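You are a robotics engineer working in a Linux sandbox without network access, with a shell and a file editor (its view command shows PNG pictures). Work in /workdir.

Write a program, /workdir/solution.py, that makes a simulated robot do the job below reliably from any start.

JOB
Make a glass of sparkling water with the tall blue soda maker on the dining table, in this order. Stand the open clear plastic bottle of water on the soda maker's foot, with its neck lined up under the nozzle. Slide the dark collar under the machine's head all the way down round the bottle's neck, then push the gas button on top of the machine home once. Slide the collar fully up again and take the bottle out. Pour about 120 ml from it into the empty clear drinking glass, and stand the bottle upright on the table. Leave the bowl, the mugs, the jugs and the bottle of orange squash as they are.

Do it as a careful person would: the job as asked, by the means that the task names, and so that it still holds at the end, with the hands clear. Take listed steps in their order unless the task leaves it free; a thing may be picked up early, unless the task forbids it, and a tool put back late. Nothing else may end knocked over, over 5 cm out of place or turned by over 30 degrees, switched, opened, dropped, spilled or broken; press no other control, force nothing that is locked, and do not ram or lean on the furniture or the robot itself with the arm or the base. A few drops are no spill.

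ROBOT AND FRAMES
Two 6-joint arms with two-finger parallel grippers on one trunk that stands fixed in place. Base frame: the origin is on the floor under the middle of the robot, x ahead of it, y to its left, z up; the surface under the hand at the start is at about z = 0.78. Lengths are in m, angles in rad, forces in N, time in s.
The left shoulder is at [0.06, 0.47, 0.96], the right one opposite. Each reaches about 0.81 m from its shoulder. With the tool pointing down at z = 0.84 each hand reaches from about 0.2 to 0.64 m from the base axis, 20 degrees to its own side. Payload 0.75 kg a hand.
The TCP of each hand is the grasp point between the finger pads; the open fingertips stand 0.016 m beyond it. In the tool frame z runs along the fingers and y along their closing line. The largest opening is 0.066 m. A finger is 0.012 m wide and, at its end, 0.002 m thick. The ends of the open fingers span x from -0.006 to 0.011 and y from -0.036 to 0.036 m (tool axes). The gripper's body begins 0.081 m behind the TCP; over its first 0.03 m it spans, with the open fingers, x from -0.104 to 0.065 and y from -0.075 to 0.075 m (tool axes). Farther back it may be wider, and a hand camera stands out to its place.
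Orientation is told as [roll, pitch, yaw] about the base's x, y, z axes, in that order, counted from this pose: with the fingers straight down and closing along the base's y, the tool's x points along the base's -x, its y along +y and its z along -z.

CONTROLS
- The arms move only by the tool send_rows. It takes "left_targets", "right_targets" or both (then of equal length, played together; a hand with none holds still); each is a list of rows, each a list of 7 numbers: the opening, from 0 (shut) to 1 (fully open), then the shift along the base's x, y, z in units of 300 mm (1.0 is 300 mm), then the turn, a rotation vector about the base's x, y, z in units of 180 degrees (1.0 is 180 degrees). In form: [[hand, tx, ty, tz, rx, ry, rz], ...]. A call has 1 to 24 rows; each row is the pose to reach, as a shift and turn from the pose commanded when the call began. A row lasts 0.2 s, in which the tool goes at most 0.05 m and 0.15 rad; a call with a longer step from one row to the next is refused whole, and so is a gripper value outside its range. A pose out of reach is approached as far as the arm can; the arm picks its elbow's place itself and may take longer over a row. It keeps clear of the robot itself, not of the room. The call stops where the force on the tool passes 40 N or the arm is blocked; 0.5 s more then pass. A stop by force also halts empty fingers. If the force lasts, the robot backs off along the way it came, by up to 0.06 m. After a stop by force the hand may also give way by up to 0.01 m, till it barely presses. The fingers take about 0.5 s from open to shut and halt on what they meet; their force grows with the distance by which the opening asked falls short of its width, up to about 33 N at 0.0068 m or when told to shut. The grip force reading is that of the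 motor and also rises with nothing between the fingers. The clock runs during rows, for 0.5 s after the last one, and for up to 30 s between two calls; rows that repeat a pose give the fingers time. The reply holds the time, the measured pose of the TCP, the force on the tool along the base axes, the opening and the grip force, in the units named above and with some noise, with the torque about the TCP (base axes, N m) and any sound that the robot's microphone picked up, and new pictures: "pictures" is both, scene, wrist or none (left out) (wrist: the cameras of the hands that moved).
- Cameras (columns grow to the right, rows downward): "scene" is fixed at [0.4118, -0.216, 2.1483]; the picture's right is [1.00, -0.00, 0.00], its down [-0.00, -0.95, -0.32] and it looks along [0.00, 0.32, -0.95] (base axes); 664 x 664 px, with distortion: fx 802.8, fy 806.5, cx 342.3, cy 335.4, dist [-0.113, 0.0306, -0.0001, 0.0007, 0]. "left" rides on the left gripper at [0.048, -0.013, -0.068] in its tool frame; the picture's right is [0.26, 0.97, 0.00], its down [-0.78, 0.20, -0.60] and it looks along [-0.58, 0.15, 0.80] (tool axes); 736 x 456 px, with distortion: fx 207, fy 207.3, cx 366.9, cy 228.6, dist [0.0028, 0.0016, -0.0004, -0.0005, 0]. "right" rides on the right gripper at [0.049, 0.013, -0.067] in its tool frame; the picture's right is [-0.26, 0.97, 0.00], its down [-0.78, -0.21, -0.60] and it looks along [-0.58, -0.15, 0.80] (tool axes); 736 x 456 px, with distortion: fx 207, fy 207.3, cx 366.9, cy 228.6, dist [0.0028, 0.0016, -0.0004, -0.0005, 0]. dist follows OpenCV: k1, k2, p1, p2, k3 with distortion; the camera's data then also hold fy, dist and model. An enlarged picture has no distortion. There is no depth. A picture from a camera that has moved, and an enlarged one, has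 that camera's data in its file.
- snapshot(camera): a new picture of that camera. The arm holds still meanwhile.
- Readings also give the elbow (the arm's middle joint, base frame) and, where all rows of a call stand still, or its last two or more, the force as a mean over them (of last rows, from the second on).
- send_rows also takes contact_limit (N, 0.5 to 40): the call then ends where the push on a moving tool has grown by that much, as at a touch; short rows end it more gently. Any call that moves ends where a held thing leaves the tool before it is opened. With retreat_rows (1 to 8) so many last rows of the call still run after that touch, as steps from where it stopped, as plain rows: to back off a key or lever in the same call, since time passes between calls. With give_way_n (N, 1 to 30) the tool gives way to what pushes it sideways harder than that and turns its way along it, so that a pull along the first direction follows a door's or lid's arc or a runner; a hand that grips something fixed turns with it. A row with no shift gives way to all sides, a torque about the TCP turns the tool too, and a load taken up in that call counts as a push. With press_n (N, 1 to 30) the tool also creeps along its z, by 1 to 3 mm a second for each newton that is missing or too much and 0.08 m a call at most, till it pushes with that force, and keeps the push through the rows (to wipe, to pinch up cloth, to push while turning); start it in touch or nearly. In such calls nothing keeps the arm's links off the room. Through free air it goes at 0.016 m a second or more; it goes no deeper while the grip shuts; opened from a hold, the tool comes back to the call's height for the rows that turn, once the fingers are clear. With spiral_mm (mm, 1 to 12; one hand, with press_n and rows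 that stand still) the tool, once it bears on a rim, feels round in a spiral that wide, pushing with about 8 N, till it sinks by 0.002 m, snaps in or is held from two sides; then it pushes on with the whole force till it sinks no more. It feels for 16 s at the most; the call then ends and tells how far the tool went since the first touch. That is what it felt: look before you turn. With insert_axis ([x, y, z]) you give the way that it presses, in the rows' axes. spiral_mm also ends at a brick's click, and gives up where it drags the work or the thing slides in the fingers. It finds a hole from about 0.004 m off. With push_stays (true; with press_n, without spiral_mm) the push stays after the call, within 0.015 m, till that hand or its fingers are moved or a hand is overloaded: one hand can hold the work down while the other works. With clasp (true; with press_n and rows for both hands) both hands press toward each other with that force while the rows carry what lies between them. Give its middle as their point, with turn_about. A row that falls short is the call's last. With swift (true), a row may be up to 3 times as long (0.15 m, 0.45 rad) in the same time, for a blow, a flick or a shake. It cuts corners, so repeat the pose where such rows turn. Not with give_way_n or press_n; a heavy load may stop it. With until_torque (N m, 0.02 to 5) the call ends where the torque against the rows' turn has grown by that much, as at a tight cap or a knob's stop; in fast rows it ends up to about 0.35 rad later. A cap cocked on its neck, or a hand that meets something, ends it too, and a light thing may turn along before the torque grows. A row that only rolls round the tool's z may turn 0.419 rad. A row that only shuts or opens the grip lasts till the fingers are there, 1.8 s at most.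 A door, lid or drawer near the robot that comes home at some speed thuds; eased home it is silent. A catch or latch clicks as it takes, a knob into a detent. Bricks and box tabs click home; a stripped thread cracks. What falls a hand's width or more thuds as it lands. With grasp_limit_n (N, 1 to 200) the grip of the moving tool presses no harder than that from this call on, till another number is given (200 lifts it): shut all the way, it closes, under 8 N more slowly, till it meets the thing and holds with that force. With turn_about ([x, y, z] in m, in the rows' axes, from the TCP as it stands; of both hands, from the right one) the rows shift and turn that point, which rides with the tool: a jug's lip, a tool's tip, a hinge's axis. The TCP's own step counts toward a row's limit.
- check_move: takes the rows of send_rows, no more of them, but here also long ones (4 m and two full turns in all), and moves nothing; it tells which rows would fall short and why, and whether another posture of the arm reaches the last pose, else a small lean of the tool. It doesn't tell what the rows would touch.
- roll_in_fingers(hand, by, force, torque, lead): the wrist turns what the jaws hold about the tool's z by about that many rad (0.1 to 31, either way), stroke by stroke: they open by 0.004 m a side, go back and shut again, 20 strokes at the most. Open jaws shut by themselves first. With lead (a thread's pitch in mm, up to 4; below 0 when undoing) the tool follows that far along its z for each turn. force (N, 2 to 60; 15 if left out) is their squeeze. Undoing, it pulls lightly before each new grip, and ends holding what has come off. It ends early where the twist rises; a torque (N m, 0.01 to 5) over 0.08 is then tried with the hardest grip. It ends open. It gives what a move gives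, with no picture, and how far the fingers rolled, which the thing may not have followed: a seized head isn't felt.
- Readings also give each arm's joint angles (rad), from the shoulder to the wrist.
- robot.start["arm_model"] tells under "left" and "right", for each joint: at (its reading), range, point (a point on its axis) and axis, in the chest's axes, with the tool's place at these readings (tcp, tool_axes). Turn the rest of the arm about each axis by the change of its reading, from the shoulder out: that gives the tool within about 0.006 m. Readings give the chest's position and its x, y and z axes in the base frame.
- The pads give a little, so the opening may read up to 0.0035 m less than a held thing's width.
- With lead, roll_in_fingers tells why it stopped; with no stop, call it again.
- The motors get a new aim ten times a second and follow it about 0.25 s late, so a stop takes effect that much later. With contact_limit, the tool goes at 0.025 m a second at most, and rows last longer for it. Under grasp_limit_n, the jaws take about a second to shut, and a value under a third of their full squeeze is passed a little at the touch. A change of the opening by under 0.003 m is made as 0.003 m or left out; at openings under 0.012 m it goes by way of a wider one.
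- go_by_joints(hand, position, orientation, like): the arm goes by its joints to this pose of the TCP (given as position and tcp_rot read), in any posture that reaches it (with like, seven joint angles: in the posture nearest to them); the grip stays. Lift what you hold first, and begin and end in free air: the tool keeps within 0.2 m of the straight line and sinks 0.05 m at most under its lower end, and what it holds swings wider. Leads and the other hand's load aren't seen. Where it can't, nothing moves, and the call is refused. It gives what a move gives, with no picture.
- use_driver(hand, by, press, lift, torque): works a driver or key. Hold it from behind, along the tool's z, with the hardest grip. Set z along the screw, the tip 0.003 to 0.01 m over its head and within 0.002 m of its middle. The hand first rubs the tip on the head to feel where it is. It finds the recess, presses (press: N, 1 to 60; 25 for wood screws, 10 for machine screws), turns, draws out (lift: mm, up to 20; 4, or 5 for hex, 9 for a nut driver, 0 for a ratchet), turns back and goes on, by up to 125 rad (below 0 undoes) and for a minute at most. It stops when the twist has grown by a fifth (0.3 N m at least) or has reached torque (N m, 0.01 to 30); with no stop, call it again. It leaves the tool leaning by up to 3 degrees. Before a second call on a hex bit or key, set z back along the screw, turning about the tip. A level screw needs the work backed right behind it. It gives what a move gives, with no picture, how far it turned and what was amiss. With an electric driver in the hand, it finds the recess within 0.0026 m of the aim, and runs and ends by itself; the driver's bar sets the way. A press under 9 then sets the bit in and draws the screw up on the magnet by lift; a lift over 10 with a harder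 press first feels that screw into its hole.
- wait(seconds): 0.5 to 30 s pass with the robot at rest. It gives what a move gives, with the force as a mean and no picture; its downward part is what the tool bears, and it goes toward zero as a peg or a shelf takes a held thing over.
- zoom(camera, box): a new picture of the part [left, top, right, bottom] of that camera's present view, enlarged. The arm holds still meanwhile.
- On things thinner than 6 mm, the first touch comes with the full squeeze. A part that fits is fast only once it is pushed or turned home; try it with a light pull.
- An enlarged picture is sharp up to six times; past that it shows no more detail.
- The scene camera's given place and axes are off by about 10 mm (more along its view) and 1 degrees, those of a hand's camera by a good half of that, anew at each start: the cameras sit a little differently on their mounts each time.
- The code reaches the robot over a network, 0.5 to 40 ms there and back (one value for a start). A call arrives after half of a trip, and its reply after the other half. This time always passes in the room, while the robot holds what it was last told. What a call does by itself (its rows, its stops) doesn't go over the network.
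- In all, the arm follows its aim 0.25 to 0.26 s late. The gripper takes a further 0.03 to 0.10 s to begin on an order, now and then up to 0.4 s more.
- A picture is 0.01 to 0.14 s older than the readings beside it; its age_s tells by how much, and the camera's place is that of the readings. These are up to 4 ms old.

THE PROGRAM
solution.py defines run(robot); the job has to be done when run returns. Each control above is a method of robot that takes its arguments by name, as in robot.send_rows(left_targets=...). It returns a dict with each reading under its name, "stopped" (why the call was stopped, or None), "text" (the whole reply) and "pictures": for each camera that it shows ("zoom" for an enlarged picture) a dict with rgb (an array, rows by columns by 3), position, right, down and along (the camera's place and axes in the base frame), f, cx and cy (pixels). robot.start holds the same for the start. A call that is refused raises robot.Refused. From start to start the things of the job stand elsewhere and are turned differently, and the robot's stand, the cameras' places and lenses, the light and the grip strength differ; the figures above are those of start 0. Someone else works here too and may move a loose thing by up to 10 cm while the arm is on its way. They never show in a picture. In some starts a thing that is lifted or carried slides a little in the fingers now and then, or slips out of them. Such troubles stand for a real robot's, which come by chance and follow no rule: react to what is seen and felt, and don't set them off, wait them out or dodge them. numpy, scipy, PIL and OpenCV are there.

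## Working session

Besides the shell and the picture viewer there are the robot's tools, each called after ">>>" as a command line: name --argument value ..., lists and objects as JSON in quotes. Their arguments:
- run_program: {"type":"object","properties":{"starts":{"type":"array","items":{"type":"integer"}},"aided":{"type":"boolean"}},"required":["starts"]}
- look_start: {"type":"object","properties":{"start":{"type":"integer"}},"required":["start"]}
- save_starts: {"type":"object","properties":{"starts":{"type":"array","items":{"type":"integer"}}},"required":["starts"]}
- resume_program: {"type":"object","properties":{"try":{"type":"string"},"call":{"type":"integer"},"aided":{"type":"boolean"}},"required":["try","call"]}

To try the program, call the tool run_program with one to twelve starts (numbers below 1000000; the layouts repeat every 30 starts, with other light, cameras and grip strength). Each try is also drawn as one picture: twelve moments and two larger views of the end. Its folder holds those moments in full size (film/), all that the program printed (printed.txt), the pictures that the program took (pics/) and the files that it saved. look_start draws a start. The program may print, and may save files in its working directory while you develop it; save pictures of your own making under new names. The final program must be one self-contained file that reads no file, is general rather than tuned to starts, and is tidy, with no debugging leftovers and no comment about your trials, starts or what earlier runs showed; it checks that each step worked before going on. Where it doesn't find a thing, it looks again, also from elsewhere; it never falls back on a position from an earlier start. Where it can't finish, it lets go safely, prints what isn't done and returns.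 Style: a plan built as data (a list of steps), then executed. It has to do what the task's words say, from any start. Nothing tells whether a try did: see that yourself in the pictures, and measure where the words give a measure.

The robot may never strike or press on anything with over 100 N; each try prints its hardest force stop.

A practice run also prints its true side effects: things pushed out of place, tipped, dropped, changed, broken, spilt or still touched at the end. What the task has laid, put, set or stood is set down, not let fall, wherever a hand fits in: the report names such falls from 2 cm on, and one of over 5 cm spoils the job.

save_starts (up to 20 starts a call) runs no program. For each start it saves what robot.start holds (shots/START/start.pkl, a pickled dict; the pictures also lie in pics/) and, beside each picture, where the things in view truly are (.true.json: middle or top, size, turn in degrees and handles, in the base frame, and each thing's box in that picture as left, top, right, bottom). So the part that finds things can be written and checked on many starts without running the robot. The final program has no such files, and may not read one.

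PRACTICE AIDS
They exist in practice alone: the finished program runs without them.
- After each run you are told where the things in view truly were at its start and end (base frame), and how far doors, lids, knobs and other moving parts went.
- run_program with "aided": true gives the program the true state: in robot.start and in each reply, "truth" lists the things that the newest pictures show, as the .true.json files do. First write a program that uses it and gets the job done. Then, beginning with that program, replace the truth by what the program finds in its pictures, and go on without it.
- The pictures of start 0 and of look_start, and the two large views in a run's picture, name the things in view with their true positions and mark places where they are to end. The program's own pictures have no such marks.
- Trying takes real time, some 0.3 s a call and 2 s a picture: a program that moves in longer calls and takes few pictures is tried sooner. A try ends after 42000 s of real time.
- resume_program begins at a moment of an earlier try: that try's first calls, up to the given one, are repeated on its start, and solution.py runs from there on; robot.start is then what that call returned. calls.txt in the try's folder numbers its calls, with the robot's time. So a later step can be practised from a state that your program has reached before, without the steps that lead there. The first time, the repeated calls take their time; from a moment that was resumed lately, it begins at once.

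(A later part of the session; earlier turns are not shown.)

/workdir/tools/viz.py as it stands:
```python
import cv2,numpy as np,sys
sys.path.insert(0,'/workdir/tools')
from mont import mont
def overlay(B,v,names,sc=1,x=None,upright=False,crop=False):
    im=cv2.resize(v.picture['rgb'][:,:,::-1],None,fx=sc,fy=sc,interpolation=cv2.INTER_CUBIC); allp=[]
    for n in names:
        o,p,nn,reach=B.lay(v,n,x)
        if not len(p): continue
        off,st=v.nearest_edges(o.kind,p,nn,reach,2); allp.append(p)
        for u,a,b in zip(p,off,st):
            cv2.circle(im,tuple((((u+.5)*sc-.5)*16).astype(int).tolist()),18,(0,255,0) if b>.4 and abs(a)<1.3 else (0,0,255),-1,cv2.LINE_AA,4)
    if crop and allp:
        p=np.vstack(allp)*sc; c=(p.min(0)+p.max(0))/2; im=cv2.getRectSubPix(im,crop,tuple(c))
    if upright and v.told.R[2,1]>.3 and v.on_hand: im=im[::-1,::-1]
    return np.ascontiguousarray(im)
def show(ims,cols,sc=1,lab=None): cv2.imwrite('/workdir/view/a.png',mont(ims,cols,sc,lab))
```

```bash
cd /workdir; cat parts/e_job.py
```

```text
# ---------------------------------------------------------------- the job

class Job:
    """The steps. Each checks its result, and can be begun again after recover()."""

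    CARRY = 0.024  # the bottle's base over the table: just clear of the foot
    AJAR = 0.55    # the fingers' opening for the collar's tab

    def __init__(self, robot):
        self.links = Linkage(robot.start)
        self.belief = Belief(self.links)
        self.arm = Arm(robot, self.links, self.belief)
        self.eyes = Eyes(robot, self.arm, self.belief)
        self.pushed = False

    # ---- places

    @property
    def machine(self):
        return self.belief.pose("machine")

    @property
    def seat(self):
        return self.machine.place(FOOT.high[2] * UP)

    @property
    def base(self):
        """The middle of the bottle's base."""
        return self.belief.pose("bottle", self.arm.reading).place(-NECK * UP)

    @property
    def holding(self):
        return self.belief.parent.get("bottle") == "hand"

    def room(self, points):
        """The gap between a bottle at these points and the glass or the soda maker's foot."""
        to_glass = flat(points - self.belief.pose("glass").p) - GLASS[-1][0]
        return np.minimum(to_glass, gap_to(FOOT, self.machine.inverse().place(points))) - BOTTLE[0][0]

    def strip(self):
        """Points all over the strip of table in front of the soda maker."""
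        grid = np.meshgrid(np.arange(-0.24, -0.05, 0.01), np.arange(-0.4, 0.3, 0.01), [0.0])
        return self.machine.place(np.stack(grid, -1).reshape(-1, 3))

    def free_spot(self, near):
        spots = self.strip()
        return spots[(flat(spots - near) + 10 * np.maximum(0.05 - self.room(spots), 0)).argmin()]

    def gate(self):
        """The point beside the foot from which the bottle goes in under the nozzle."""
        angles = deg(np.arange(-30, 61, 5))
        ways = np.array([np.linspace(self.seat, self.machine.place(-0.16 * direction(a)), 12) for a in angles])
        to_glass = flat(ways - self.belief.pose("glass").p).min(1)
        return ways[(np.minimum(to_glass, 0.11) - 0.01 * np.abs(angles - deg(30))).argmax(), -1]

    # ---- handling the bottle

    def upright_at(self, base):
        """The hand's pose that has the held bottle upright, with its base at a point."""
        held, neck = self.belief.local("bottle"), base + NECK * UP
        axes = self.arm.level(neck).R
        axes = turn(np.cross(axes @ held.R[:, 2], UP)) @ axes
        return Pose(neck - axes @ held.p, axes)

    def check_hold(self):
        """Makes sure that the bottle is still well in the fingers, and sees how it hangs."""
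        if self.arm.reading.opening < 0.028:
            raise Failed("the bottle has slipped out")
        self.belief.loosen("bottle", [0.002, 0.0003, 0.001, 0, 0.015, 0.015])
        self.eyes.look("bottle")
        if flat(self.belief.local("bottle").p[[0, 2]]) > 0.006:
            raise Failed("the bottle has slid in the fingers")

    def pick_up(self):
        if self.holding:
            return
        arm, eyes = self.arm, self.eyes

        def neck():
            return arm.level(self.base + NECK * UP)

        on_table = self.base[2] < TABLE + 0.005
        if on_table and not eyes.locate("bottle"):
            eyes.find("bottle")
        arm.go(arm.short_of(neck(), 0.16))
        arm.set_grip(1)
        for distance in (0.16, 0.07):
            arm.settle(arm.short_of(neck(), distance), distance / 50)
            before = self.base
            if on_table and eyes.locate("bottle") and flat(self.base - before) > 0.02:
                raise Failed("the bottle has been moved")
            eyes.look("bottle")
        arm.glide(neck())
        eyes.look("bottle")
        arm.settle(neck(), 0.0015)
        arm.set_grip(0)
        if not 0.031 < arm.reading.opening < 0.041:
            raise Failed("the fingers missed the bottle's neck")
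        base, held = self.base, arm.pose.inverse() @ self.belief.pose("bottle")
        self.belief.put("bottle", Pose(held.p * (1, 0, 1), held.R), [0.002, 0.001, 0.002, 1e-3, 0.02, 0.02], "hand")
        arm.bear(1)
        lifted = np.r_[base[:2], TABLE + (self.CARRY if on_table else FOOT.high[2] + 0.006)]
        arm.move(self.upright_at(lifted), 0.008)
        self.check_hold()
        arm.settle(self.upright_at(lifted), 0.002)

    def carry(self, goal):
        """Carries the bottle low over the table, round the glass and the foot."""
        if flat(self.base - self.seat) < 0.06:
            self.shift(self.gate())
        start, turns = self.base, np.vstack([self.strip(), (self.base + goal) / 2])
        legs = np.concatenate([np.linspace(start, turns, 20), np.linspace(turns, goal, 20)])
        length = flat(turns - start) + flat(goal - turns)
        via = turns[(length + 10 * np.maximum(0.035 - self.room(legs), 0).max(0)
                     + 10 * np.maximum(0.035 - self.room(legs), 0).mean(0)).argmin()]
        straight = flat(via - start) + flat(goal - via) < flat(goal - start) + 0.002
        for point in (goal,) if straight else (via, goal):
            for stop in np.linspace(self.base, point, 2 + int(flat(point - self.base) / 0.15))[1:]:
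                self.arm.move(self.upright_at(np.r_[stop[:2], TABLE + self.CARRY]), 0.015)
                self.check_hold()

    def shift(self, goal):
        """Moves the bottle between the foot and the nozzle, which leave it little play."""
        height = TABLE + FOOT.high[2] + 0.0065
        for stop in np.linspace(self.base, goal, 2 + int(flat(goal - self.base) / 0.06)):
            self.arm.glide(self.upright_at(np.r_[stop[:2], height]), 0.02)
            self.check_hold()
            self.arm.settle(self.upright_at(np.r_[stop[:2], height]), 0.002, tries=2)

    def set_down(self, spot, within):
        """Lowers the bottle till the hand sinks no more, lets go and backs off."""
        arm = self.arm
        for _ in range(4):
            miss = spot + 0.005 * UP - self.base
            if flat(miss) < within and abs(miss[2]) < 0.003:
                break
            arm.settle(arm.pose.shifted(miss), within, tries=2)
            self.belief.loosen("bottle", [0.001, 0.0003, 0.001, 0, 0.005, 0.005])
            self.eyes.look("bottle")
        arm.move(arm.pose.shifted((spot - self.base)[2] * UP), 0.004)
        arm.bear(-1)
        for _ in range(8):
            base, height = self.base, arm.pose.p[2]
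            arm.move(arm.pose.shifted(-0.003 * UP), 0.004, touching=True)
            if height - arm.pose.p[2] < 0.0015:
                break
        self.let_go(base)

    def let_go(self, base):
        self.belief.stand("bottle", self.eyes.resting("bottle", base), 0.004)
        self.arm.set_grip(1)
        self.arm.glide(self.arm.short_of(self.arm.pose, 0.06), 0.03)
        self.eyes.look("bottle")
        self.arm.move(self.arm.short_of(self.arm.pose, 0.1))

    # ---- steps

    def survey(self):
        self.belief.observe(self.eyes.latest["left"], "fingers", 0.5)
        self.eyes.find_machine()
        self.eyes.find("bottle")
        self.eyes.find("glass")
        self.arm.rise(self.links.heading_to(self.seat))
        if self.eyes.look() < 0.4:
            raise Failed("the hand's camera does not show the soda maker where it should be")

    def seat_bottle(self):
        self.pick_up()
        if flat(self.base - self.seat) > 0.08:
            self.eyes.locate("glass")
            self.carry(self.gate())
        self.shift(self.seat)
        self.set_down(self.seat, 0.001)
        if flat(self.base - self.seat) > 0.003:
            raise Failed("the bottle's neck is not under the nozzle")

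    def slide_collar(self, drop):
        """Slides the collar by its tab till it is that far below its top."""
        arm, eyes, belief = self.arm, self.eyes, self.belief

        def tab(depth):
            return arm.level(self.machine.place(TAB_GRIP - depth * UP), roll=deg(90))

        def dropped():
            return -belief.local("collar").p[2]

        def depth():
            return TABLE + TAB_GRIP[2] - arm.pose.p[2]

        arm.go(arm.short_of(tab(dropped()), 0.1))
        arm.set_grip(self.AJAR)
        eyes.look("collar")
        arm.settle(arm.short_of(tab(dropped()), 0.04), 0.0015)
        eyes.look("collar")
        arm.glide(tab(dropped()), 0.015)
        arm.settle(tab(dropped()), 0.0015)
        arm.set_grip(0)
        if not 0.003 < arm.reading.opening < 0.009:
            raise Failed("the fingers missed the collar's tab")
        way, beyond = (1, 0.008) if drop else (-1, 0.003)
        try:
            for _ in range(10):
                if way * (drop - depth()) < 0.025:
                    break
                arm.move(tab(depth() + way * 0.02), 0.01, touching=True)
            eyes.look()
            arm.move(tab(drop + way * beyond), 0.006, touching=True)
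            for _ in range(3):
                if way * (drop - depth()) > 0.0005:
                    arm.move(tab(drop + way * 0.003), 0.005, touching=True)
        finally:
            belief.put("collar", Pose(-np.clip(depth(), 0, COLLAR_TRAVEL) * UP, np.eye(3)),
                       [1e-4, 1e-4, 0.005, 1e-4, 1e-4, 1e-4], "machine")
            belief.loosen("machine", [0.0015, 0.0015, 0, 0, 0, 0.01])
        arm.set_grip(self.AJAR)
        arm.move(arm.short_of(tab(dropped()), 0.05), 0.015)
        if eyes.look("collar") < 0.3 or abs(dropped() - drop) > 0.003:
            raise Failed("the collar is not at its stop")
        arm.move(arm.short_of(tab(dropped()), 0.11))

    def push_button(self):
        """Pushes with the shut fingertips till the button clicks."""
        if self.pushed:
            return
        arm = self.arm

        def over(height):
            hand = arm.level(self.machine.place(BUTTON + height * UP), deg(27))
            return hand.shifted(-hand.R @ FINGERTIP)

        def height():
            return (arm.pose.place(FINGERTIP) - self.machine.place(BUTTON))[2]

        arm.go(arm.short_of(arm.level(self.seat + 0.385 * UP), 0.19))
        arm.set_grip(0)
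        arm.swing(arm.solve(arm.short_of(over(0.04), 0.14), arm.joints, True))
        self.eyes.look()
        arm.move(over(0.03))
        self.eyes.look()
        arm.settle(over(0.012), 0.002)
        try:
            for _ in range(24):
                arm.move(over(height() - 0.0035), 0.005, touching=True)
                self.pushed = "click" in arm.reply["text"]
                if self.pushed or height() < -0.012:
                    break
            if not self.pushed:
                raise Failed("the gas button did not click")
            arm.move(over(height() - 0.004), 0.005, touching=True)
            arm.wait(1.5)
        finally:
            arm.move(over(0.04))
            arm.move(arm.short_of(over(0.04), 0.14))
            arm.rise(self.links.heading_to(self.seat))

    def take_out(self):
        self.pick_up()
        if self.room(self.base) < 0:
            self.shift(self.gate())
        self.check_hold()

    def pour(self, volume):
        Pour(self).run(volume)

    def stand_bottle(self):
        spot = self.free_spot(self.machine.place((-0.15, -0.28, 0)))
        if self.holding or self.room(self.base) < 0 or not self.eyes.locate("bottle"):
            self.pick_up()
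            self.carry(spot)
            self.set_down(spot, 0.005)
        self.arm.rise(self.links.heading_to(self.base))
        if not self.eyes.locate("bottle"):
            raise Failed("the bottle is not seen standing")

    def recover(self):
        """Puts down what is held and draws the hand back."""
        arm = self.arm
        if self.holding and arm.reading.opening < 0.028:
            arm.bear(-1)
            self.let_go(self.base)
        elif self.holding:
            over_foot = gap_to(FOOT, self.machine.inverse().place(self.base))
            spot = self.seat if over_foot < 0.005 else self.free_spot(self.base)
            arm.glide(self.upright_at(np.r_[spot[:2], self.base[2]]))
            self.set_down(spot, 0.003)
        else:
            arm.set_grip(1)
            arm.move(arm.short_of(arm.pose, 0.16))
        arm.rise(self.links.heading_to(arm.pose.p))
```

```bash
cd /workdir; cat parts/f_pour.py parts/z_plan.py parts/dev_log.py parts/dev_after.py
```

```text
# ---------------------------------------------------------------- pouring

def volume_at(level):
    """What the glass holds up to a height over the table."""
    (r0, floor), (r1, rim) = GLASS_INSIDE
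    radius = r0 + (r1 - r0) * (level - floor) / (rim - floor)
    return max(0.0, 1e6 * np.pi * (level - floor) * (r0 * r0 + r0 * radius + radius * radius) / 3)


def water_level(belief, view):
    """The height at which the glass's far wall turns darker downwards."""
    relative = belief.relative(view, "glass")
    heights = np.arange(0.002, 0.08, 0.0005)
    angles = heading_of(-relative.inverse().p) + deg(np.arange(-70, 71, 2.0))
    radii = np.interp(heights, *np.array(GLASS_INSIDE).T[::-1])[:, None]
    wall = relative.place(np.stack([radii * np.cos(angles), radii * np.sin(angles),
                                    heights[:, None] + 0 * angles], -1))
    lens = belief.pose("hand", view.reading).inverse() @ belief.camera(view)
    pixels = view.project(wall)
    shown = view.shows(pixels) & ~behind_fingers(lens.place(wall).reshape(-1, 3), lens.p,
                                                 view.reading.opening).reshape(wall.shape[:2])
    red = view.colours(pixels)[..., 0]
    step = np.clip((red[4:] - red[:-4]) / (red[4:] + red[:-4] + 20) / 0.04, -1, 1) * (shown[4:] & shown[:-4])
    score = step.sum(1) / np.maximum((shown[4:] & shown[:-4]).sum(1), 10)
    return heights[2:-2][score.argmax()], score.max()


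class Pour:
    """Rolls the held bottle over the glass, mouth to the left, and watches the water rise."""

    LOOK = deg(68)  # a tilt at which nothing flows and the hand's camera sees into the glass

    def __init__(self, job):
        self.job, self.arm, self.eyes, self.belief = job, job.arm, job.eyes, job.belief
        self.heading = self.tilt = 0.0

    def pose(self, tilt):
        held, glass = self.belief.local("bottle"), self.belief.pose("glass").p
        ahead, left = direction(self.heading), direction(self.heading + np.pi / 2)
        axes, tip = attitude(self.heading), turn(-tilt * ahead)
        axes = tip @ turn(np.cross(axes @ held.R[:, 2], UP)) @ axes
        height = max(0.135, 0.228 * np.cos(tilt) + 0.023 * np.sin(tilt) + Job.CARRY)
        lip = glass - (0.002 + 0.105 * max(0, 1 - tilt / deg(65))) * left - 0.004 * ahead + height * UP
        return Pose(lip - tip @ (0.016 * left + (0.228 - NECK) * UP) - axes @ held.p, axes)

    def choose_heading(self):
        """Points the fingers as straight from the shoulder as the joints' limits allow."""
        links = self.job.links
        for offset in deg(np.arange(0, 76, 12.5)):
            self.heading = links.heading_to(self.belief.pose("glass").p) + offset
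            q = links.solve(self.arm.level(self.pose(0).p), self.arm.joints, True)[0]
            for tilt in deg(np.arange(0, 101, 20)):
                q, miss = links.solve(self.pose(tilt), q)
                if miss > 0.001 or np.abs(q[:, None] - links.limits).min() < 0.2:
                    break
            else:
                return
        raise Failed("the glass is out of reach")

    def tip_to(self, tilt, pace=0.015):
        path = [self.arm.joints]
        for part in np.linspace(self.tilt, tilt, 2 + int(abs(tilt - self.tilt) / 0.08))[1:]:
            path.append(self.arm.solve(self.pose(part), path[-1], False))
        self.tilt = tilt
        self.arm.travel(path, pace)

    def run(self, volume):
        job = self.job
        job.pick_up()
        if not self.eyes.locate("glass"):
            job.carry(job.free_spot(job.machine.place((-0.15, -0.28, 0))))
            self.eyes.locate("glass")
        self.choose_heading()
        job.carry((self.pose(0) @ self.belief.local("bottle")).p)
        self.eyes.locate("glass")
        self.arm.move(self.pose(0), 0.015, False)
        try:
            for tilt in (deg(30), deg(52), self.LOOK):
                self.tip_to(tilt)
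                job.check_hold()
                self.eyes.close_up("scene", self.belief.pose("glass").p)
            self.eyes.close_up("left", self.belief.pose("glass").p + 0.05 * UP, 0.2)
            for tilt in deg(np.r_[72, 75:100:1.0]):
                self.tip_to(tilt, 0.008)
                self.arm.wait(1.5)
                level, score = water_level(self.belief, self.eyes.view("left"))
                print("   tilt", round(np.degrees(tilt), 1), "level", round(level, 4), round(score, 2), round(volume_at(level)))
                if score > 0.5 and 0.044 < level < 0.058 and getattr(self, "wet", 0):
                    break
                self.wet = getattr(self, "wet", 0) or (score > 0.5 and 0.012 < level < 0.044)
            self.tip_to(self.LOOK, 0.02)
            self.arm.wait(2)
            level, score = water_level(self.belief, self.eyes.view("left"))
            print("   final level", round(level, 4), round(score, 2), round(volume_at(level)))
            self.eyes.close_up("left", self.belief.pose("glass").p + 0.05 * UP, 0.2)
        finally:
            self.tip_to(0.0, 0.02)
            self.arm.move(job.upright_at(np.r_[job.base[:2], TABLE + Job.CARRY]), 0.015)


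Step = namedtuple("Step", "what action arguments")

PLAN = [
    Step("find the soda maker, the bottle and the glass", Job.survey, ()),
    Step("stand the bottle under the nozzle", Job.seat_bottle, ()),
    Step("slide the collar down", Job.slide_collar, (COLLAR_TRAVEL,)),
    Step("push the gas button", Job.push_button, ()),
    Step("slide the collar up", Job.slide_collar, (0.0,)),
    Step("take the bottle out", Job.take_out, ()),
    Step("pour 120 ml into the glass", Job.pour, (120,)),
    Step("stand the bottle on the table", Job.stand_bottle, ()),
]
TRIES = 6


def attempt(robot, action, *arguments):
    """Runs an action; returns what went wrong, or None."""
    try:
        action(*arguments)
    except (Failed, robot.Refused) as trouble:
        return str(trouble)
    return None


def run(robot):
    job = Job(robot)
    for index, step in enumerate(PLAN):
        for _ in range(TRIES):
            trouble = attempt(robot, step.action, job, *step.arguments)
            if trouble is None:
                print(f"Done: {step.what}.")
                break
            print(f"Trying to {step.what}: {trouble}.")
            attempt(robot, job.recover)
        else:
            print("Not done: " + "; ".join(rest.what for rest in PLAN[index:]) + ".")
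            return


# ---- DEV
import pickle, copy, time, traceback, sys
LOG = []
TRUTH = {}
JOB = []
STD = ('left_', 'right_', 'chest', 'clock', 'left joints', 'right joints')
def mm(v): return np.round(np.asarray(v) * 1000, 1).tolist()
def dg(v): return np.round(np.degrees(v), 1).tolist()
def callers(): return '<'.join(f.name for f in traceback.extract_stack()[::-1] if f.name not in ('g', 'callers', 'play', 'travel', 'attempt', 'run', 'wrapped', '<module>', '<listcomp>', '<genexpr>', '__init__', 'view') and 'solution' in f.filename)
def state(b): return dict(x=b.x.copy(), P=b.P.copy(), home={k: tuple(v) for k, v in b.home.items()}, parent=dict(b.parent))
def armstate(a): return dict(aim=a.aim.copy(), lag_up=a.lag_up.copy(), lag_down=a.lag_down.copy(), grip=a.grip, strained=a.strained)
class Spy:
    def __init__(s, robot):
        s._r = robot; s.start = robot.start; s.Refused = robot.Refused; s.n = 0; s.t = 0; s._truth(robot.start)
    def _truth(s, r):
        for t in r.get('truth', []) or []: TRUTH[t['name']] = dict(t, n=s.n)
    def __getattr__(s, k):
        f = getattr(s._r, k)
        def g(**kw):
            r = f(**kw); s.n += 1; s._truth(r); s.t = r.get('clock', s.t)
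            if k in ('send_rows', 'wait', 'go_by_joints'):
                extra = [l for l in r['text'].split('\n') if l.strip() and not l.startswith(STD)]
                LOG.append(dict(k=k, n=s.n, kw=kw, r={a: b for a, b in r.items() if a not in ('pictures', 'text')}, by=callers()))
                j = JOB[0]; a = j.arm
                if 'machine' in j.belief.home:
                    q = j.links.joints(r); tool = tool_reading(r); rd = Reading(tool, q, j.links.forward(q)[0].inverse() @ tool, 0); p = j.belief.pose('hand', rd)
                    print(f"{s.n} t{s.t:.0f} {callers()[:60]} {mm(j.machine.inverse().place(p.p))} F{np.round(r['left_ft_force']).astype(int).tolist()} op {r['left_opening']}", *(['!!', r['stopped'], extra] if extra or r['stopped'] else []))
            return r
        return g
def versus(job):
    b = job.belief; m = b.pose('machine'); o = ''
    seat = TRUTH.get("soda maker's seat")
    if seat:
        org = np.array(seat['top']) - [0, 0, .015]
        for n, tn, off in (('bottle', 'soda bottle', .114 - NECK), ('glass', 'juice glass', .0475)):
            if n in b.home and tn in TRUTH and TRUTH[tn]['n'] == job.arm.robot.n:
                p = m.inverse() @ b.pose(n, job.arm.reading); t = TRUTH[tn]
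                o += f" {n} true {mm(t['centre'] - org)} tilt {t['tilt']} err {mm(p.place([0, 0, off]) - (t['centre'] - org))};"
        c = TRUTH.get('soda maker collar'); o += f" collar {c and c['now']}/{-b.local('collar').p[2]:.4f}"
    return o
_view_init = View.__init__
def _logged_view(self, picture, reading, on_hand):
    _view_init(self, picture, reading, on_hand)
    p = dict(picture); p['rgb'] = cv2.imencode('.png', np.ascontiguousarray(p['rgb']))[1]
    j = JOB[0]
    LOG.append(dict(k='view', n=j.arm.robot.n, tag=[], by=callers(), on_hand=on_hand, view=(p, (tuple(reading.tool), reading.joints, tuple(reading.rest), reading.opening)),
                    state=state(j.belief), arm=armstate(j.arm), truth=copy.deepcopy(TRUTH)))
    self.entry = LOG[-1]; self.shares = []
View.__init__ = _logged_view
_observe = Belief.observe
def _logged_observe(self, view, name, needed):
    share = _observe(self, view, name, needed); view.shares.append((name, round(float(share), 2)))
    if name not in view.entry['tag']: view.entry['tag'].append(name)
    view.entry['after'] = state(self)
    return share
Belief.observe = _logged_observe
def _after(cls, name):
    f = getattr(cls, name)
    def wrapped(self, *a, **k):
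        r = f(self, *a, **k); j = JOB[0]; e = [l for l in LOG if l['k'] == 'view'][-1]; e['after'] = state(j.belief)
        held = f" held {mm(j.belief.local('bottle').p)} {dg(j.belief.local('bottle').R[1:, 2])} lean {dg(j.belief.pose('bottle', j.arm.reading).R[:2, 2])}" if j.holding else ''
        base = f" base {mm(j.machine.inverse().place(j.base))}" if 'bottle' in j.belief.home and a[:1] == ('bottle',) else ''
        print(f"   {e['n']} {name} {a[:1]} -> {round(float(r), 2)} {SHARES}{base}{held}{versus(j)}"); SHARES.clear()
        return r
    setattr(cls, name, wrapped)
SHARES = []
def _sharing(self, view, name, needed):
    s = _logged_observe(self, view, name, needed); SHARES.append(round(float(s), 2)); return s
Belief.observe = _sharing
_after(Eyes, 'look'); _after(Eyes, 'locate')
_job_init = Job.__init__
def _job(self, robot): JOB[:] = [self]; _job_init(self, robot)
Job.__init__ = _job
_run = run
def run(robot):
    robot = Spy(robot)
    try:
        _run(robot)
        if 'AFTER' in globals(): AFTER(JOB[0])
    except Exception: print(traceback.format_exc())
    pickle.dump(dict(log=LOG, start={k: v for k, v in robot.start.items() if k != 'pictures'}), open('log.pkl', 'wb'))
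    print('\n' * 1500)
def AFTER(job):
    """side views of the glass and the bottle, to measure the level"""
    arm, eyes = job.arm, job.eyes
    g = job.belief.pose('glass').p
    eyes.close_up('scene', g + .04 * UP, .16)
    for side in (0, 1):
        try:
            d = flat(g - job.links.shoulder); h = job.links.heading_to(g)
            p = job.links.shoulder + max(d - .11, .27) * direction(h - (.45 if d < .42 else 0)); p[2] = TABLE + (.14 if side else .19)
            arm.rise(job.links.heading_to(p), deg(35)); arm.move(arm.level(p, deg(50)))
            eyes.look(); eyes.close_up('left', g + .05 * UP, .16)
            break
        except Failed as e: print(e)
    arm.rise(h, deg(35))
```

```bash
cd /workdir; ls runs runs/017_start7 | head -80; cat tools/rp.py tools/raw.py; grep -v '^$' runs/017_start7/printed.txt | sed "s/; glass true[^;]*//; s/ bottle true/ B/; s/ !! None \['stops so far[^]]*\]//" | cut -c1-175 | sed -n '70,175p'
```

```text
runs:
003_start0
004_start0
005_start10
005_start6
005_start9
006_start1
006_start2
006_start3
006_start4
006_start5
006_start6
006_start7
006_start8
007_start6
008_start0
009_start0
010_start0
011_start0
012_start0
013_start0
015_start1
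015_start10
015_start11
015_start12
015_start2
015_start3
015_start4
015_start5
015_start6
015_start7
015_start8
015_start9
016_start0
016_start17
016_start7
017_start0
017_start17
017_start7

runs/017_start7:
calls.txt
film
film.png
log.pkl
pics
printed.txt
solution.py
"offline access to a run's logged views"
import sys,json,pickle,time,glob
sys.path.insert(0,'/workdir/tools')
exec(open('/workdir/parts/a_geom.py').read()+open('/workdir/parts/b_vision.py').read())
from viz import *
np.set_printoptions(linewidth=200,suppress=True)
def mm(v): return np.round(np.asarray(v)*1000,1).tolist()
def dg(v): return np.round(np.degrees(v),1).tolist()
class Run:
    def __init__(s,name):
        s.dir=glob.glob(f'/workdir/runs/{name}*')[0]; L=pickle.load(open(s.dir+'/log.pkl','rb')); s.log=L['log']; s.start=L['start']; s.K=Linkage(s.start)
        s.views=[l for l in s.log if l['k']=='view']
    def get(s,l):
        if isinstance(l,int): l=[v for v in s.views if v['n']==l][0]
        p,rd=l['view']; p=dict(p); p['rgb']=cv2.imdecode(p['rgb'],1)
        on=l.get('on_hand',rd is not None); rd=rd or s.views[0]['view'][1]; v=View(p,Reading(Pose(*rd[0]),rd[1],Pose(*rd[2]),rd[3]),on)
        B=Belief(s.K); st=l['state']; B.x=st['x'].copy(); B.P=st['P'].copy(); B.home={k:Pose(*a) for k,a in st['home'].items()}; B.parent=dict(st['parent'])
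        return v,B,l
def picture(f):
    p=json.load(open(f.replace('.png','.json'))); p['rgb']=cv2.imread(f)[:,:,::-1].copy(); return p
def start_of(s):
    r=pickle.load(open(f'/workdir/shots/{s}/start.pkl','rb')); T={t['name']:t for t in json.load(open(f'/workdir/shots/{s}/pics/000_scene.true.json'))['things']}
    K=Linkage(r); tool=tool_reading(r); q=K.joints(r); rd=Reading(tool,q,K.forward(q)[0].inverse()@tool,r['left_opening']); return r,T,K,rd
if __name__=='__main__':
    R=Run(sys.argv[1]); ims=[];lab=[]; sc=float(sys.argv[3])
    for n in sys.argv[4:]:
        v,B,l=R.get(int(n)); names=[t for t in l['tag'] if t in B.home]
        sh=[round(float(B.observe(v,t,.3)),2) for t in names]
        ims.append(overlay(B,v,names,sc,upright=True)); lab.append(f'{n} {sh}')
    show(ims,int(sys.argv[2]),1,lab)
import sys
from rp import *
R=Run(sys.argv[1]); ims=[];lab=[]; sc=float(sys.argv[3])
for n in sys.argv[4:]:
    v,B,l=R.get(int(n)); ims.append(overlay(B,v,[],sc,upright=True)); lab.append(n)
show(ims,int(sys.argv[2]),1,lab)
73 t70 set_grip<let_go<set_down<seat_bottle [0.1, 3.6, 233.5] F[0, 1, 4] op 0.0659
74 t72 move<glide<let_go<set_down<seat_bottle [-25.3, 16.0, 231.0] F[13, -7, -6] op 0.0659
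75 t73 move<glide<let_go<set_down<seat_bottle [-53.9, 29.7, 236.0] F[13, -8, -6] op 0.0659
   76 look ('bottle',) -> 0.65 [0.64, 0.65] base [2.2, -0.7, 15.3] B [0.0, 1.0, 130.0] tilt 0 err [2.3, -1.5, -0.7]; collar 0.0007/-0.0000
77 t75 move<let_go<set_down<seat_bottle [-143.6, 75.1, 236.7] F[10, -8, -7] op 0.0659
Done: stand the bottle under the nozzle.
78 t80 move<go<slide_collar [-150.0, 49.0, 342.1] F[2, -1, -11] op 0.0659
79 t80 move<go<slide_collar [-150.5, 48.9, 345.4] F[1, -2, -11] op 0.0659
80 t82 set_grip<slide_collar [-150.0, 48.4, 346.5] F[5, -2, -8] op 0.0359
   81 look ('collar',) -> 0.88 [0.82, 0.88] B [0.0, 1.0, 130.0] tilt 0 err [2.2, -1.2, -0.7]; collar 0.0007/-0.0000
82 t84 move<settle<slide_collar [-96.8, 21.8, 341.1] F[-11, 5, 0] op 0.0359
83 t85 move<settle<slide_collar [-96.7, 20.0, 341.3] F[-10, 5, -5] op 0.0359
   84 look ('collar',) -> 0.77 [0.83, 0.77] B [0.0, 1.0, 130.0] tilt 0 err [2.2, -1.2, -0.7]; collar 0.0007/-0.0001
85 t86 move<glide<slide_collar [-86.5, 13.0, 343.5] F[-11, 7, -4] op 0.0359
86 t87 move<glide<slide_collar [-72.6, 7.2, 340.2] F[-12, 6, -3] op 0.0359
87 t88 move<glide<slide_collar [-62.6, -1.2, 341.7] F[-12, 6, -2] op 0.0359
88 t90 set_grip<slide_collar [-62.2, -1.2, 340.8] F[-13, 8, 0] op 0.0065
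89 t92 move<slide_collar [-62.7, -1.0, 338.0] F[9, -6, 16] op 0.0065
90 t93 move<slide_collar [-62.8, -0.9, 320.3] F[8, -7, 13] op 0.0065
91 t94 move<slide_collar [-63.2, -0.8, 302.3] F[9, -10, 17] op 0.0065
92 t96 move<slide_collar [-63.4, -0.9, 284.6] F[13, -11, 17] op 0.0065
93 t97 move<slide_collar [-63.2, -1.5, 267.3] F[1, -6, 17] op 0.0065
   94 look () -> 0.65 [0.65] B [0.0, 1.0, 130.0] tilt 0 err [2.2, -1.3, -0.7]; collar 0.0744/-0.0001
95 t99 move<slide_collar [-62.7, -1.3, 245.3] F[7, -9, 19] op 0.0065
96 t100 set_grip<slide_collar [-62.8, -1.6, 245.5] F[3, 0, 2] op 0.0065
97 t102 set_grip<slide_collar [-63.1, -1.4, 244.3] F[2, 0, 2] op 0.0365
98 t103 move<slide_collar [-106.7, 23.4, 241.6] F[12, -8, -5] op 0.0365
   99 look ('collar',) -> 0.62 [0.65, 0.62] B [0.0, 1.0, 130.0] tilt 0 err [2.4, -1.4, -0.7]; collar 0.095/0.0939
100 t105 move<slide_collar [-157.3, 55.7, 250.0] F[11, -8, -4] op 0.0365
Done: slide the collar down.
101 t110 move<go<push_button [-168.0, 83.6, 397.1] F[2, 0, -9] op 0.0365
102 t110 move<go<push_button [-169.1, 84.4, 400.6] F[2, -2, -9] op 0.0365
103 t112 set_grip<push_button [-169.0, 84.4, 401.3] F[3, -3, -5] op 0.0
104 t114 swing<push_button [-113.5, 65.5, 510.2] F[-9, 5, -12] op 0.0
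   105 look () -> 0.8 [0.8] B [0.0, 1.0, 130.0] tilt 0 err [2.3, -1.4, -0.7]; collar 0.095/0.0937
106 t116 move<push_button [10.3, 1.6, 502.2] F[-22, 9, -19] op 0.0
   107 look () -> 1.0 [1.0] B [0.0, 1.0, 130.0] tilt 0 err [2.2, -1.4, -0.7]; collar 0.095/0.0937
108 t117 move<settle<push_button [16.6, 0.4, 476.0] F[23, -12, 16] op 0.0
109 t118 move<settle<push_button [10.8, 4.3, 482.7] F[0, -1, -9] op 0.0
110 t119 move<settle<push_button [9.3, 5.7, 487.7] F[15, -9, 9] op 0.0
111 t120 move<settle<push_button [10.4, 5.3, 486.4] F[23, -13, 17] op 0.0
112 t121 move<push_button [9.9, 5.1, 483.8] F[22, -9, 15] op 0.0
113 t122 move<push_button [9.6, 4.3, 481.3] F[22, -11, 15] op 0.0
114 t123 move<push_button [10.1, 3.6, 476.9] F[23, -12, 16] op 0.0
115 t124 move<push_button [9.5, 4.0, 475.7] F[22, -12, 16] op 0.0
116 t125 move<push_button [9.5, 5.3, 474.5] F[18, -10, 12] op 0.0
117 t127 move<push_button [11.2, 7.2, 473.0] F[-9, 4, -5] op 0.0 !! None ['heard: click']
118 t129 move<push_button [9.0, 5.1, 473.5] F[20, -11, 14] op 0.0
119 t131 wait<push_button [8.6, 4.9, 473.6] F[12, -5, 6] op 0.0
120 t132 move<push_button [8.9, 2.8, 511.9] F[-21, 10, -19] op 0.0
121 t134 move<push_button [-118.6, 67.4, 520.3] F[12, -5, 11] op 0.0
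122 t137 swing<rise<push_button [-228.3, 118.9, 342.2] F[10, -6, 4] op 0.0
Done: push the gas button.
123 t141 move<go<slide_collar [-151.8, 50.2, 257.8] F[-8, 8, 5] op 0.0
124 t142 move<go<slide_collar [-149.8, 48.1, 255.5] F[-8, 6, 4] op 0.0
125 t144 set_grip<slide_collar [-148.8, 47.7, 255.7] F[-6, 6, 6] op 0.0359
   126 look ('collar',) -> 0.78 [0.72, 0.78] B [0.0, 1.0, 130.0] tilt 0 err [2.3, -1.4, -0.7]; collar 0.095/0.0938
127 t146 move<settle<slide_collar [-96.7, 20.8, 241.1] F[-10, 7, 1] op 0.0359
128 t147 move<settle<slide_collar [-96.6, 19.6, 246.2] F[1, 2, -4] op 0.0359
129 t148 move<settle<slide_collar [-95.5, 19.9, 244.4] F[-2, 2, -10] op 0.0359
130 t149 move<settle<slide_collar [-96.6, 21.1, 245.0] F[12, -6, -5] op 0.0359
131 t150 move<settle<slide_collar [-97.1, 18.7, 248.9] F[0, 0, -11] op 0.0359
   132 look ('collar',) -> 0.77 [0.62, 0.77] B [0.0, 1.0, 130.0] tilt 0 err [2.1, -1.3, -0.7]; collar 0.095/0.0939
133 t151 move<glide<slide_collar [-85.0, 13.2, 249.1] F[-12, 4, 1] op 0.0359
134 t152 move<glide<slide_collar [-72.4, 8.3, 246.8] F[-10, 8, 1] op 0.0359
135 t153 move<glide<slide_collar [-61.8, 0.6, 247.7] F[-10, 8, 1] op 0.0359
136 t155 set_grip<slide_collar [-61.2, -0.3, 247.2] F[-11, 9, 0] op 0.0065
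137 t156 move<slide_collar [-61.4, -0.3, 247.9] F[0, 0, -20] op 0.0065
138 t158 move<slide_collar [-60.7, -0.4, 251.0] F[3, -1, -28] op 0.0065
139 t159 move<slide_collar [-60.1, -0.5, 254.6] F[13, -4, -34] op 0.0065
140 t160 move<slide_collar [-59.3, -0.3, 255.1] F[-2, 1, 2] op 0.0065 !! stopped in row 4 (left hand): the force on the tool passed its limit at 40 N (the readings are from af
Trying to slide the collar up: stopped in row 4 (left hand): the force on the tool passed its limit at 40 N (the readings are from after the stop); the commanded pose is now t
141 t161 set_grip<recover [-59.7, -1.2, 254.9] F[-4, 3, 1] op 0.0065
142 t163 set_grip<recover [-60.4, -2.7, 257.5] F[-2, 2, 0] op 0.0659
143 t165 move<recover [-197.0, 77.5, 269.7] F[11, -6, -6] op 0.0659
144 t168 swing<rise<recover [-232.2, 101.2, 347.7] F[5, -2, -10] op 0.0659
145 t173 move<go<slide_collar [-167.7, 44.7, 266.7] F[-9, 7, 4] op 0.0659
146 t174 move<go<slide_collar [-161.2, 39.2, 259.3] F[-8, 8, 4] op 0.0659
147 t176 set_grip<slide_collar [-160.9, 39.0, 259.6] F[-6, 4, 3] op 0.0359
   148 look ('collar',) -> 0.63 [0.58, 0.63] B [0.0, 2.0, 130.0] tilt 0 err [2.1, -2.2, -0.7]; collar 0.0882/0.0867
149 t178 move<settle<slide_collar [-97.8, 20.0, 254.2] F[-11, 6, 0] op 0.0359
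150 t180 move<settle<slide_collar [-94.8, 21.3, 252.6] F[-6, 5, -4] op 0.0359
151 t181 move<settle<slide_collar [-97.3, 19.5, 250.8] F[9, -4, -2] op 0.0359
152 t182 move<settle<slide_collar [-97.0, 19.2, 251.9] F[-2, 0, -6] op 0.0359
153 t182 move<settle<slide_collar [-96.2, 19.8, 253.5] F[-2, 0, -7] op 0.0359
   154 look ('collar',) -> 0.71 [0.62, 0.71] B [0.0, 2.0, 130.0] tilt 0 err [2.1, -2.1, -0.7]; collar 0.0882/0.0869
155 t184 move<glide<slide_collar [-84.8, 12.9, 254.5] F[-11, 5, 1] op 0.0359
156 t185 move<glide<slide_collar [-73.6, 7.1, 252.4] F[-11, 6, 1] op 0.0359
157 t186 move<glide<slide_collar [-61.8, -0.1, 252.8] F[-10, 6, 4] op 0.0359
158 t187 move<settle<slide_collar [-60.1, 1.1, 252.6] F[-3, 4, 0] op 0.0359
159 t188 move<settle<slide_collar [-61.6, -0.2, 252.6] F[9, -5, 0] op 0.0359
160 t189 move<settle<slide_collar [-61.9, -0.7, 252.7] F[9, -4, -2] op 0.0359
161 t190 move<settle<slide_collar [-62.0, -0.4, 250.1] F[5, -4, -6] op 0.0359
162 t190 move<settle<slide_collar [-62.1, -0.1, 251.4] F[9, -6, -5] op 0.0359
163 t192 set_grip<slide_collar [-61.5, 0.8, 252.5] F[13, -8, 0] op 0.0065
164 t193 move<slide_collar [-60.5, 0.7, 253.5] F[-2, 1, -16] op 0.0065
165 t195 move<slide_collar [-59.8, 0.5, 257.4] F[4, -2, -29] op 0.0065
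166 t196 move<slide_collar [-59.0, 0.1, 259.1] F[-6, 3, -1] op 0.0065 !! stopped in row 4 (left hand): the force on the tool passed its limit at 40 N (the readings are from af
Trying to slide the collar up: stopped in row 4 (left hand): the force on the tool passed its limit at 40 N (the readings are from after the stop); the commanded pose is now t
167 t198 set_grip<recover [-63.2, -5.4, 257.2] F[-3, 5, -3] op 0.007
168 t199 set_grip<recover [-68.3, -13.7, 257.2] F[-3, 0, 2] op 0.0659
169 t202 move<recover [-196.6, 80.1, 256.9] F[12, -6, -5] op 0.0659
170 t205 swing<rise<recover [-230.2, 101.6, 340.4] F[5, -1, -10] op 0.0659
171 t210 move<go<slide_collar [-164.9, 46.8, 271.1] F[-9, 6, 4] op 0.0659
172 t211 move<go<slide_collar [-159.4, 41.4, 264.3] F[-10, 5, 4] op 0.0659
173 t212 set_grip<slide_collar [-158.9, 41.3, 265.1] F[-7, 2, 1] op 0.0359
```

```bash
cd /workdir; grep -v '^$' runs/017_start7/printed.txt | sed "s/; glass true[^;]*//; s/ bottle true/ B/; s/ !! None \['stops so far[^]]*\]//" | cut -c1-175 | sed -n '176,330p' | grep -v "settle\|glide\|go<"; echo; grep -v '^$' runs/017_start0/printed.txt | sed "s/; glass true[^;]*//; s/ bottle true/ B/; s/ !! None \['stops so far[^]]*\]//" | cut -c1-175 | grep -A32 "Done: push"; cat shots/7/pics/000_scene.true.json | head -c 3500
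```

```text
   174 look ('collar',) -> 0.65 [0.68, 0.65] B [0.0, 1.0, 130.0] tilt 0 err [2.5, -0.2, -0.7]; collar 0.0843/0.0842
   180 look ('collar',) -> 0.72 [0.6, 0.72] B [0.0, 1.0, 130.0] tilt 0 err [1.9, 0.2, -0.7]; collar 0.0843/0.0840
184 t224 set_grip<slide_collar [-61.3, -0.2, 255.9] F[-14, 11, 0] op 0.0065
185 t226 move<slide_collar [-60.8, -1.1, 257.2] F[-3, 4, -18] op 0.0065
186 t227 move<slide_collar [-60.7, -1.1, 257.9] F[6, -3, -27] op 0.0065
187 t229 move<slide_collar [-60.7, -1.1, 258.1] F[-4, 4, -2] op 0.0065 !! stopped in row 4 (left hand): the force on the tool passed its limit at 40 N (the readings are from a
Trying to slide the collar up: stopped in row 4 (left hand): the force on the tool passed its limit at 40 N (the readings are from after the stop); the commanded pose is now t
188 t230 set_grip<recover [-62.5, -3.1, 256.8] F[4, 2, 0] op 0.007
189 t232 set_grip<recover [-69.1, -13.2, 256.9] F[-2, 3, 0] op 0.0656
190 t234 move<recover [-197.7, 85.3, 259.2] F[11, -7, -8] op 0.0656
191 t238 swing<rise<recover [-230.8, 107.5, 341.5] F[2, -1, -11] op 0.0656
194 t245 set_grip<slide_collar [-159.6, 39.0, 262.9] F[-6, 2, -2] op 0.0367
   195 look ('collar',) -> 0.62 [0.69, 0.62] B [0.0, 1.0, 130.0] tilt 0 err [2.1, 0.8, -0.7]; collar 0.0828/0.0820
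   198 look ('collar',) -> 0.74 [0.62, 0.74] B [0.0, 1.0, 130.0] tilt 0 err [1.9, 1.0, -0.7]; collar 0.0828/0.0818
202 t255 set_grip<slide_collar [-61.9, -0.9, 258.2] F[-13, 6, 3] op 0.0065
203 t256 move<slide_collar [-60.4, -0.6, 259.3] F[-10, 2, -13] op 0.0065
204 t257 move<slide_collar [-60.2, -0.5, 259.6] F[1, -4, -22] op 0.0065
205 t258 move<slide_collar [-60.2, -0.3, 260.7] F[7, -4, -28] op 0.0065
206 t260 move<slide_collar [-59.1, -0.6, 263.0] F[-2, 1, 0] op 0.0065 !! stopped in row 4 (left hand): the force on the tool passed its limit at 40 N (the readings are from af
Trying to slide the collar up: stopped in row 4 (left hand): the force on the tool passed its limit at 40 N (the readings are from after the stop); the commanded pose is now t
207 t261 set_grip<recover [-63.0, -4.4, 260.4] F[1, 5, 4] op 0.007
208 t263 set_grip<recover [-71.6, -16.5, 259.8] F[-3, 0, 2] op 0.0659
209 t265 move<recover [-192.8, 84.2, 259.3] F[10, -8, -7] op 0.0659
210 t269 swing<rise<recover [-232.3, 112.6, 332.8] F[4, -2, -11] op 0.0659
213 t276 set_grip<slide_collar [-158.5, 44.2, 266.1] F[-9, 4, 2] op 0.0367
   214 look ('collar',) -> 0.84 [0.68, 0.84] B [0.0, 1.0, 130.0] tilt 0 err [1.8, 1.8, -0.7]; collar 0.0799/0.0787
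   220 look ('collar',) -> 0.71 [0.63, 0.71] B [0.0, 1.0, 130.0] tilt 0 err [1.2, 2.2, -0.7]; collar 0.0799/0.0787
224 t288 set_grip<slide_collar [-61.8, -0.9, 262.0] F[-14, 6, 3] op 0.0065
225 t290 move<slide_collar [-60.3, -0.8, 263.3] F[-5, 1, -18] op 0.0065
226 t291 move<slide_collar [-59.7, -0.5, 264.3] F[4, -3, -27] op 0.0065
227 t293 move<slide_collar [-58.9, -0.3, 266.9] F[13, -8, -33] op 0.0065
228 t294 move<slide_collar [-59.1, -1.0, 267.9] F[-6, 3, -3] op 0.0065 !! stopped in row 4 (left hand): the force on the tool passed its limit at 40 N (the readings are from a
Trying to slide the collar up: stopped in row 4 (left hand): the force on the tool passed its limit at 40 N (the readings are from after the stop); the commanded pose is now t
229 t295 set_grip<recover [-61.4, -2.5, 265.5] F[-6, 2, 0] op 0.007
230 t297 set_grip<recover [-61.6, -2.7, 266.2] F[-5, 2, -1] op 0.0659
231 t299 move<recover [-186.5, 97.4, 269.0] F[10, -7, -6] op 0.0659
232 t303 swing<rise<recover [-225.7, 125.7, 336.5] F[4, -3, -9] op 0.0659
235 t310 set_grip<slide_collar [-155.8, 47.8, 268.8] F[-7, 3, 2] op 0.0359
   236 look ('collar',) -> 0.71 [0.66, 0.71] B [0.0, 2.0, 130.0] tilt 0 err [1.4, 1.9, -0.7]; collar 0.0753/0.0737
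   242 look ('collar',) -> 0.75 [0.65, 0.75] B [0.0, 2.0, 130.0] tilt 0 err [1.0, 2.2, -0.7]; collar 0.0753/0.0738
246 t323 set_grip<slide_collar [-61.3, -0.2, 266.1] F[-15, 8, 1] op 0.0065
247 t324 move<slide_collar [-60.6, -2.2, 267.3] F[-6, 3, -13] op 0.0065
248 t325 move<slide_collar [-60.5, -2.3, 267.8] F[9, -7, -22] op 0.0065
249 t327 move<slide_collar [-60.2, -2.2, 268.6] F[15, -12, -29] op 0.0065
250 t328 move<slide_collar [-60.3, -2.2, 268.3] F[-6, 3, -3] op 0.0065 !! stopped in row 4 (left hand): the force on the tool passed its limit at 40 N (the readings are from a
Trying to slide the collar up: stopped in row 4 (left hand): the force on the tool passed its limit at 40 N (the readings are from after the stop); the commanded pose is now t
251 t329 set_grip<recover [-62.3, -4.1, 267.1] F[3, 4, 0] op 0.007
252 t331 set_grip<recover [-70.4, -15.2, 267.0] F[-1, 2, -1] op 0.0659
253 t333 move<recover [-192.6, 87.1, 265.9] F[10, -9, -6] op 0.0659
254 t337 swing<rise<recover [-232.7, 118.5, 334.7] F[3, -1, -10] op 0.0659
Not done: slide the collar up; take the bottle out; pour 120 ml into the glass; stand the bottle on the table.
256 t338 swing<rise<AFTER [-218.5, 114.7, 357.0] F[-8, 4, -7] op 0.0659 !! None ["left hand out of reach, approached as far as the arm can: row 3 (row 3: the arm can't take th
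a place is out of reach
257 t340 swing<rise<AFTER [-217.5, 135.3, 370.1] F[-9, 3, -10] op 0.0659
258 t343 move<AFTER [-280.3, 173.5, 143.9] F[-1, -1, 9] op 0.0659
   259 look () -> 0.73 [0.73] B [0.0, 1.0, 130.0] tilt 0 err [1.4, 3.8, -0.7]; collar 0.0737/0.0735
261 t346 swing<rise<AFTER [-157.0, 284.1, 359.8] F[4, 0, -3] op 0.0659

Done: push the gas button.
277 t305 move<go<slide_collar [-154.4, 51.3, 255.5] F[-10, 6, 4] op 0.0
278 t306 move<go<slide_collar [-152.2, 49.8, 252.8] F[-10, 7, 4] op 0.0
279 t307 set_grip<slide_collar [-151.9, 48.8, 253.9] F[-10, 4, 0] op 0.036
   280 look ('collar',) -> 0.78 [0.7, 0.78] B [0.0, 0.0, 130.0] tilt 0 err [2.5, -0.4, -1.2]; collar 0.095/0.0939
281 t309 move<settle<slide_collar [-97.2, 21.8, 245.1] F[-11, 8, 1] op 0.036
282 t310 move<settle<slide_collar [-96.2, 19.0, 245.7] F[-10, 7, 3] op 0.036
283 t311 move<settle<slide_collar [-97.6, 19.6, 243.4] F[11, -5, -1] op 0.036
284 t312 move<settle<slide_collar [-96.4, 19.1, 246.2] F[-2, 2, -8] op 0.036
285 t313 move<settle<slide_collar [-96.7, 19.0, 246.0] F[12, -6, -6] op 0.036
   286 look ('collar',) -> 0.74 [0.66, 0.74] B [0.0, 0.0, 130.0] tilt 0 err [2.3, -0.3, -1.2]; collar 0.095/0.0940
287 t315 move<glide<slide_collar [-86.2, 12.5, 244.2] F[-12, 8, 1] op 0.036
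288 t316 move<glide<slide_collar [-72.3, 6.3, 245.3] F[-13, 6, 2] op 0.036
289 t317 move<glide<slide_collar [-63.2, -0.9, 248.3] F[-12, 7, 2] op 0.036
290 t318 move<settle<slide_collar [-61.7, -0.1, 246.6] F[-12, 8, 1] op 0.036
291 t320 set_grip<slide_collar [-61.2, -0.3, 246.8] F[-15, 7, 1] op 0.0062
292 t321 move<slide_collar [-61.3, -0.0, 247.1] F[-4, 2, -17] op 0.0064
293 t322 move<slide_collar [-60.7, 0.1, 253.3] F[-2, 2, -24] op 0.0064
294 t324 move<slide_collar [-61.6, 0.1, 267.9] F[6, -3, -23] op 0.0064
295 t325 move<slide_collar [-61.2, 0.3, 285.7] F[7, -3, -24] op 0.0062
296 t326 move<slide_collar [-61.4, 0.3, 300.9] F[10, -6, -25] op 0.0064
297 t328 move<slide_collar [-61.2, 0.5, 318.9] F[11, -3, -24] op 0.0062
   298 look () -> 0.74 [0.74] B [0.0, 0.0, 130.0] tilt 0 err [2.3, -0.3, -1.2]; collar 0.0214/0.0939
299 t330 move<slide_collar [-61.7, 1.1, 340.4] F[9, -5, -23] op 0.0064
300 t331 move<slide_collar [-61.5, 0.9, 341.7] F[8, -3, -22] op 0.0064
301 t332 set_grip<slide_collar [-61.5, 0.8, 341.4] F[-12, 6, -4] op 0.0062
302 t334 set_grip<slide_collar [-62.3, -1.1, 341.4] F[-5, 4, -3] op 0.0362
303 t336 move<slide_collar [-103.6, 22.2, 336.3] F[13, -9, 1] op 0.0364
   304 look ('collar',) -> 0.52 [0.79, 0.52] B [1.0, 0.0, 130.0] tilt 0 err [1.9, -0.6, -1.2]; collar 0.0/0.0025
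305 t337 move<slide_collar [-158.6, 55.1, 341.3] F[12, -8, -1] op 0.0364
Done: slide the collar up.
306 t342 move<go<pick_up<take_out [-142.9, 71.5, 237.3] F[3, -2, 8] op 0.0364
307 t343 move<go<pick_up<take_out [-141.2, 72.8, 233.7] F[2, 0, 8] op 0.0364
{"time_s": 0.0, "things": [{"name": "soda bottle", "centre": [0.39, -0.097, 0.894], "size": [0.08, 0.078, 0.228], "yaw": 98.0, "tilt": 0, "foot_top_z": [0.78, 1.008], "box": [311, 474, 360, 530]}, {"name": "soda maker's seat", "top": [0.59, 0.2, 0.795], "size": [0.084, 0.084], "yaw": -90.0}, {"name": "soda maker collar", "centre": [0.585, 0.2, 1.15], "handles": [[0.538, 0.2, 1.122]], "moves": "slides", "axis": [0.0, 0.0, -1.0], "now": 0.0006, "shut_open": [0.0, 0.095], "box": [395, 261, 417, 285]}, {"name": "soda maker gas button", "centre": [0.61, 0.2, 1.236], "handles": [[0.61, 0.2, 1.239]], "moves": "slides", "axis": [0.0, 0.0, -1.0], "now": -0.0, "shut_open": [0.0, 0.004], "box": [450, 221, 476, 247]}, {"name": "juice glass", "centre": [0.336, 0.462, 0.828], "size": [0.07, 0.068, 0.095], "yaw": 36.0, "tilt": 0, "foot_top_z": [0.78, 0.875], "box": [250, 196, 286, 246]}, {"name": "dining table", "top": [0.44, -0.08, 0.78], "size": [1.4, 0.24], "yaw": 90.0}]}
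```

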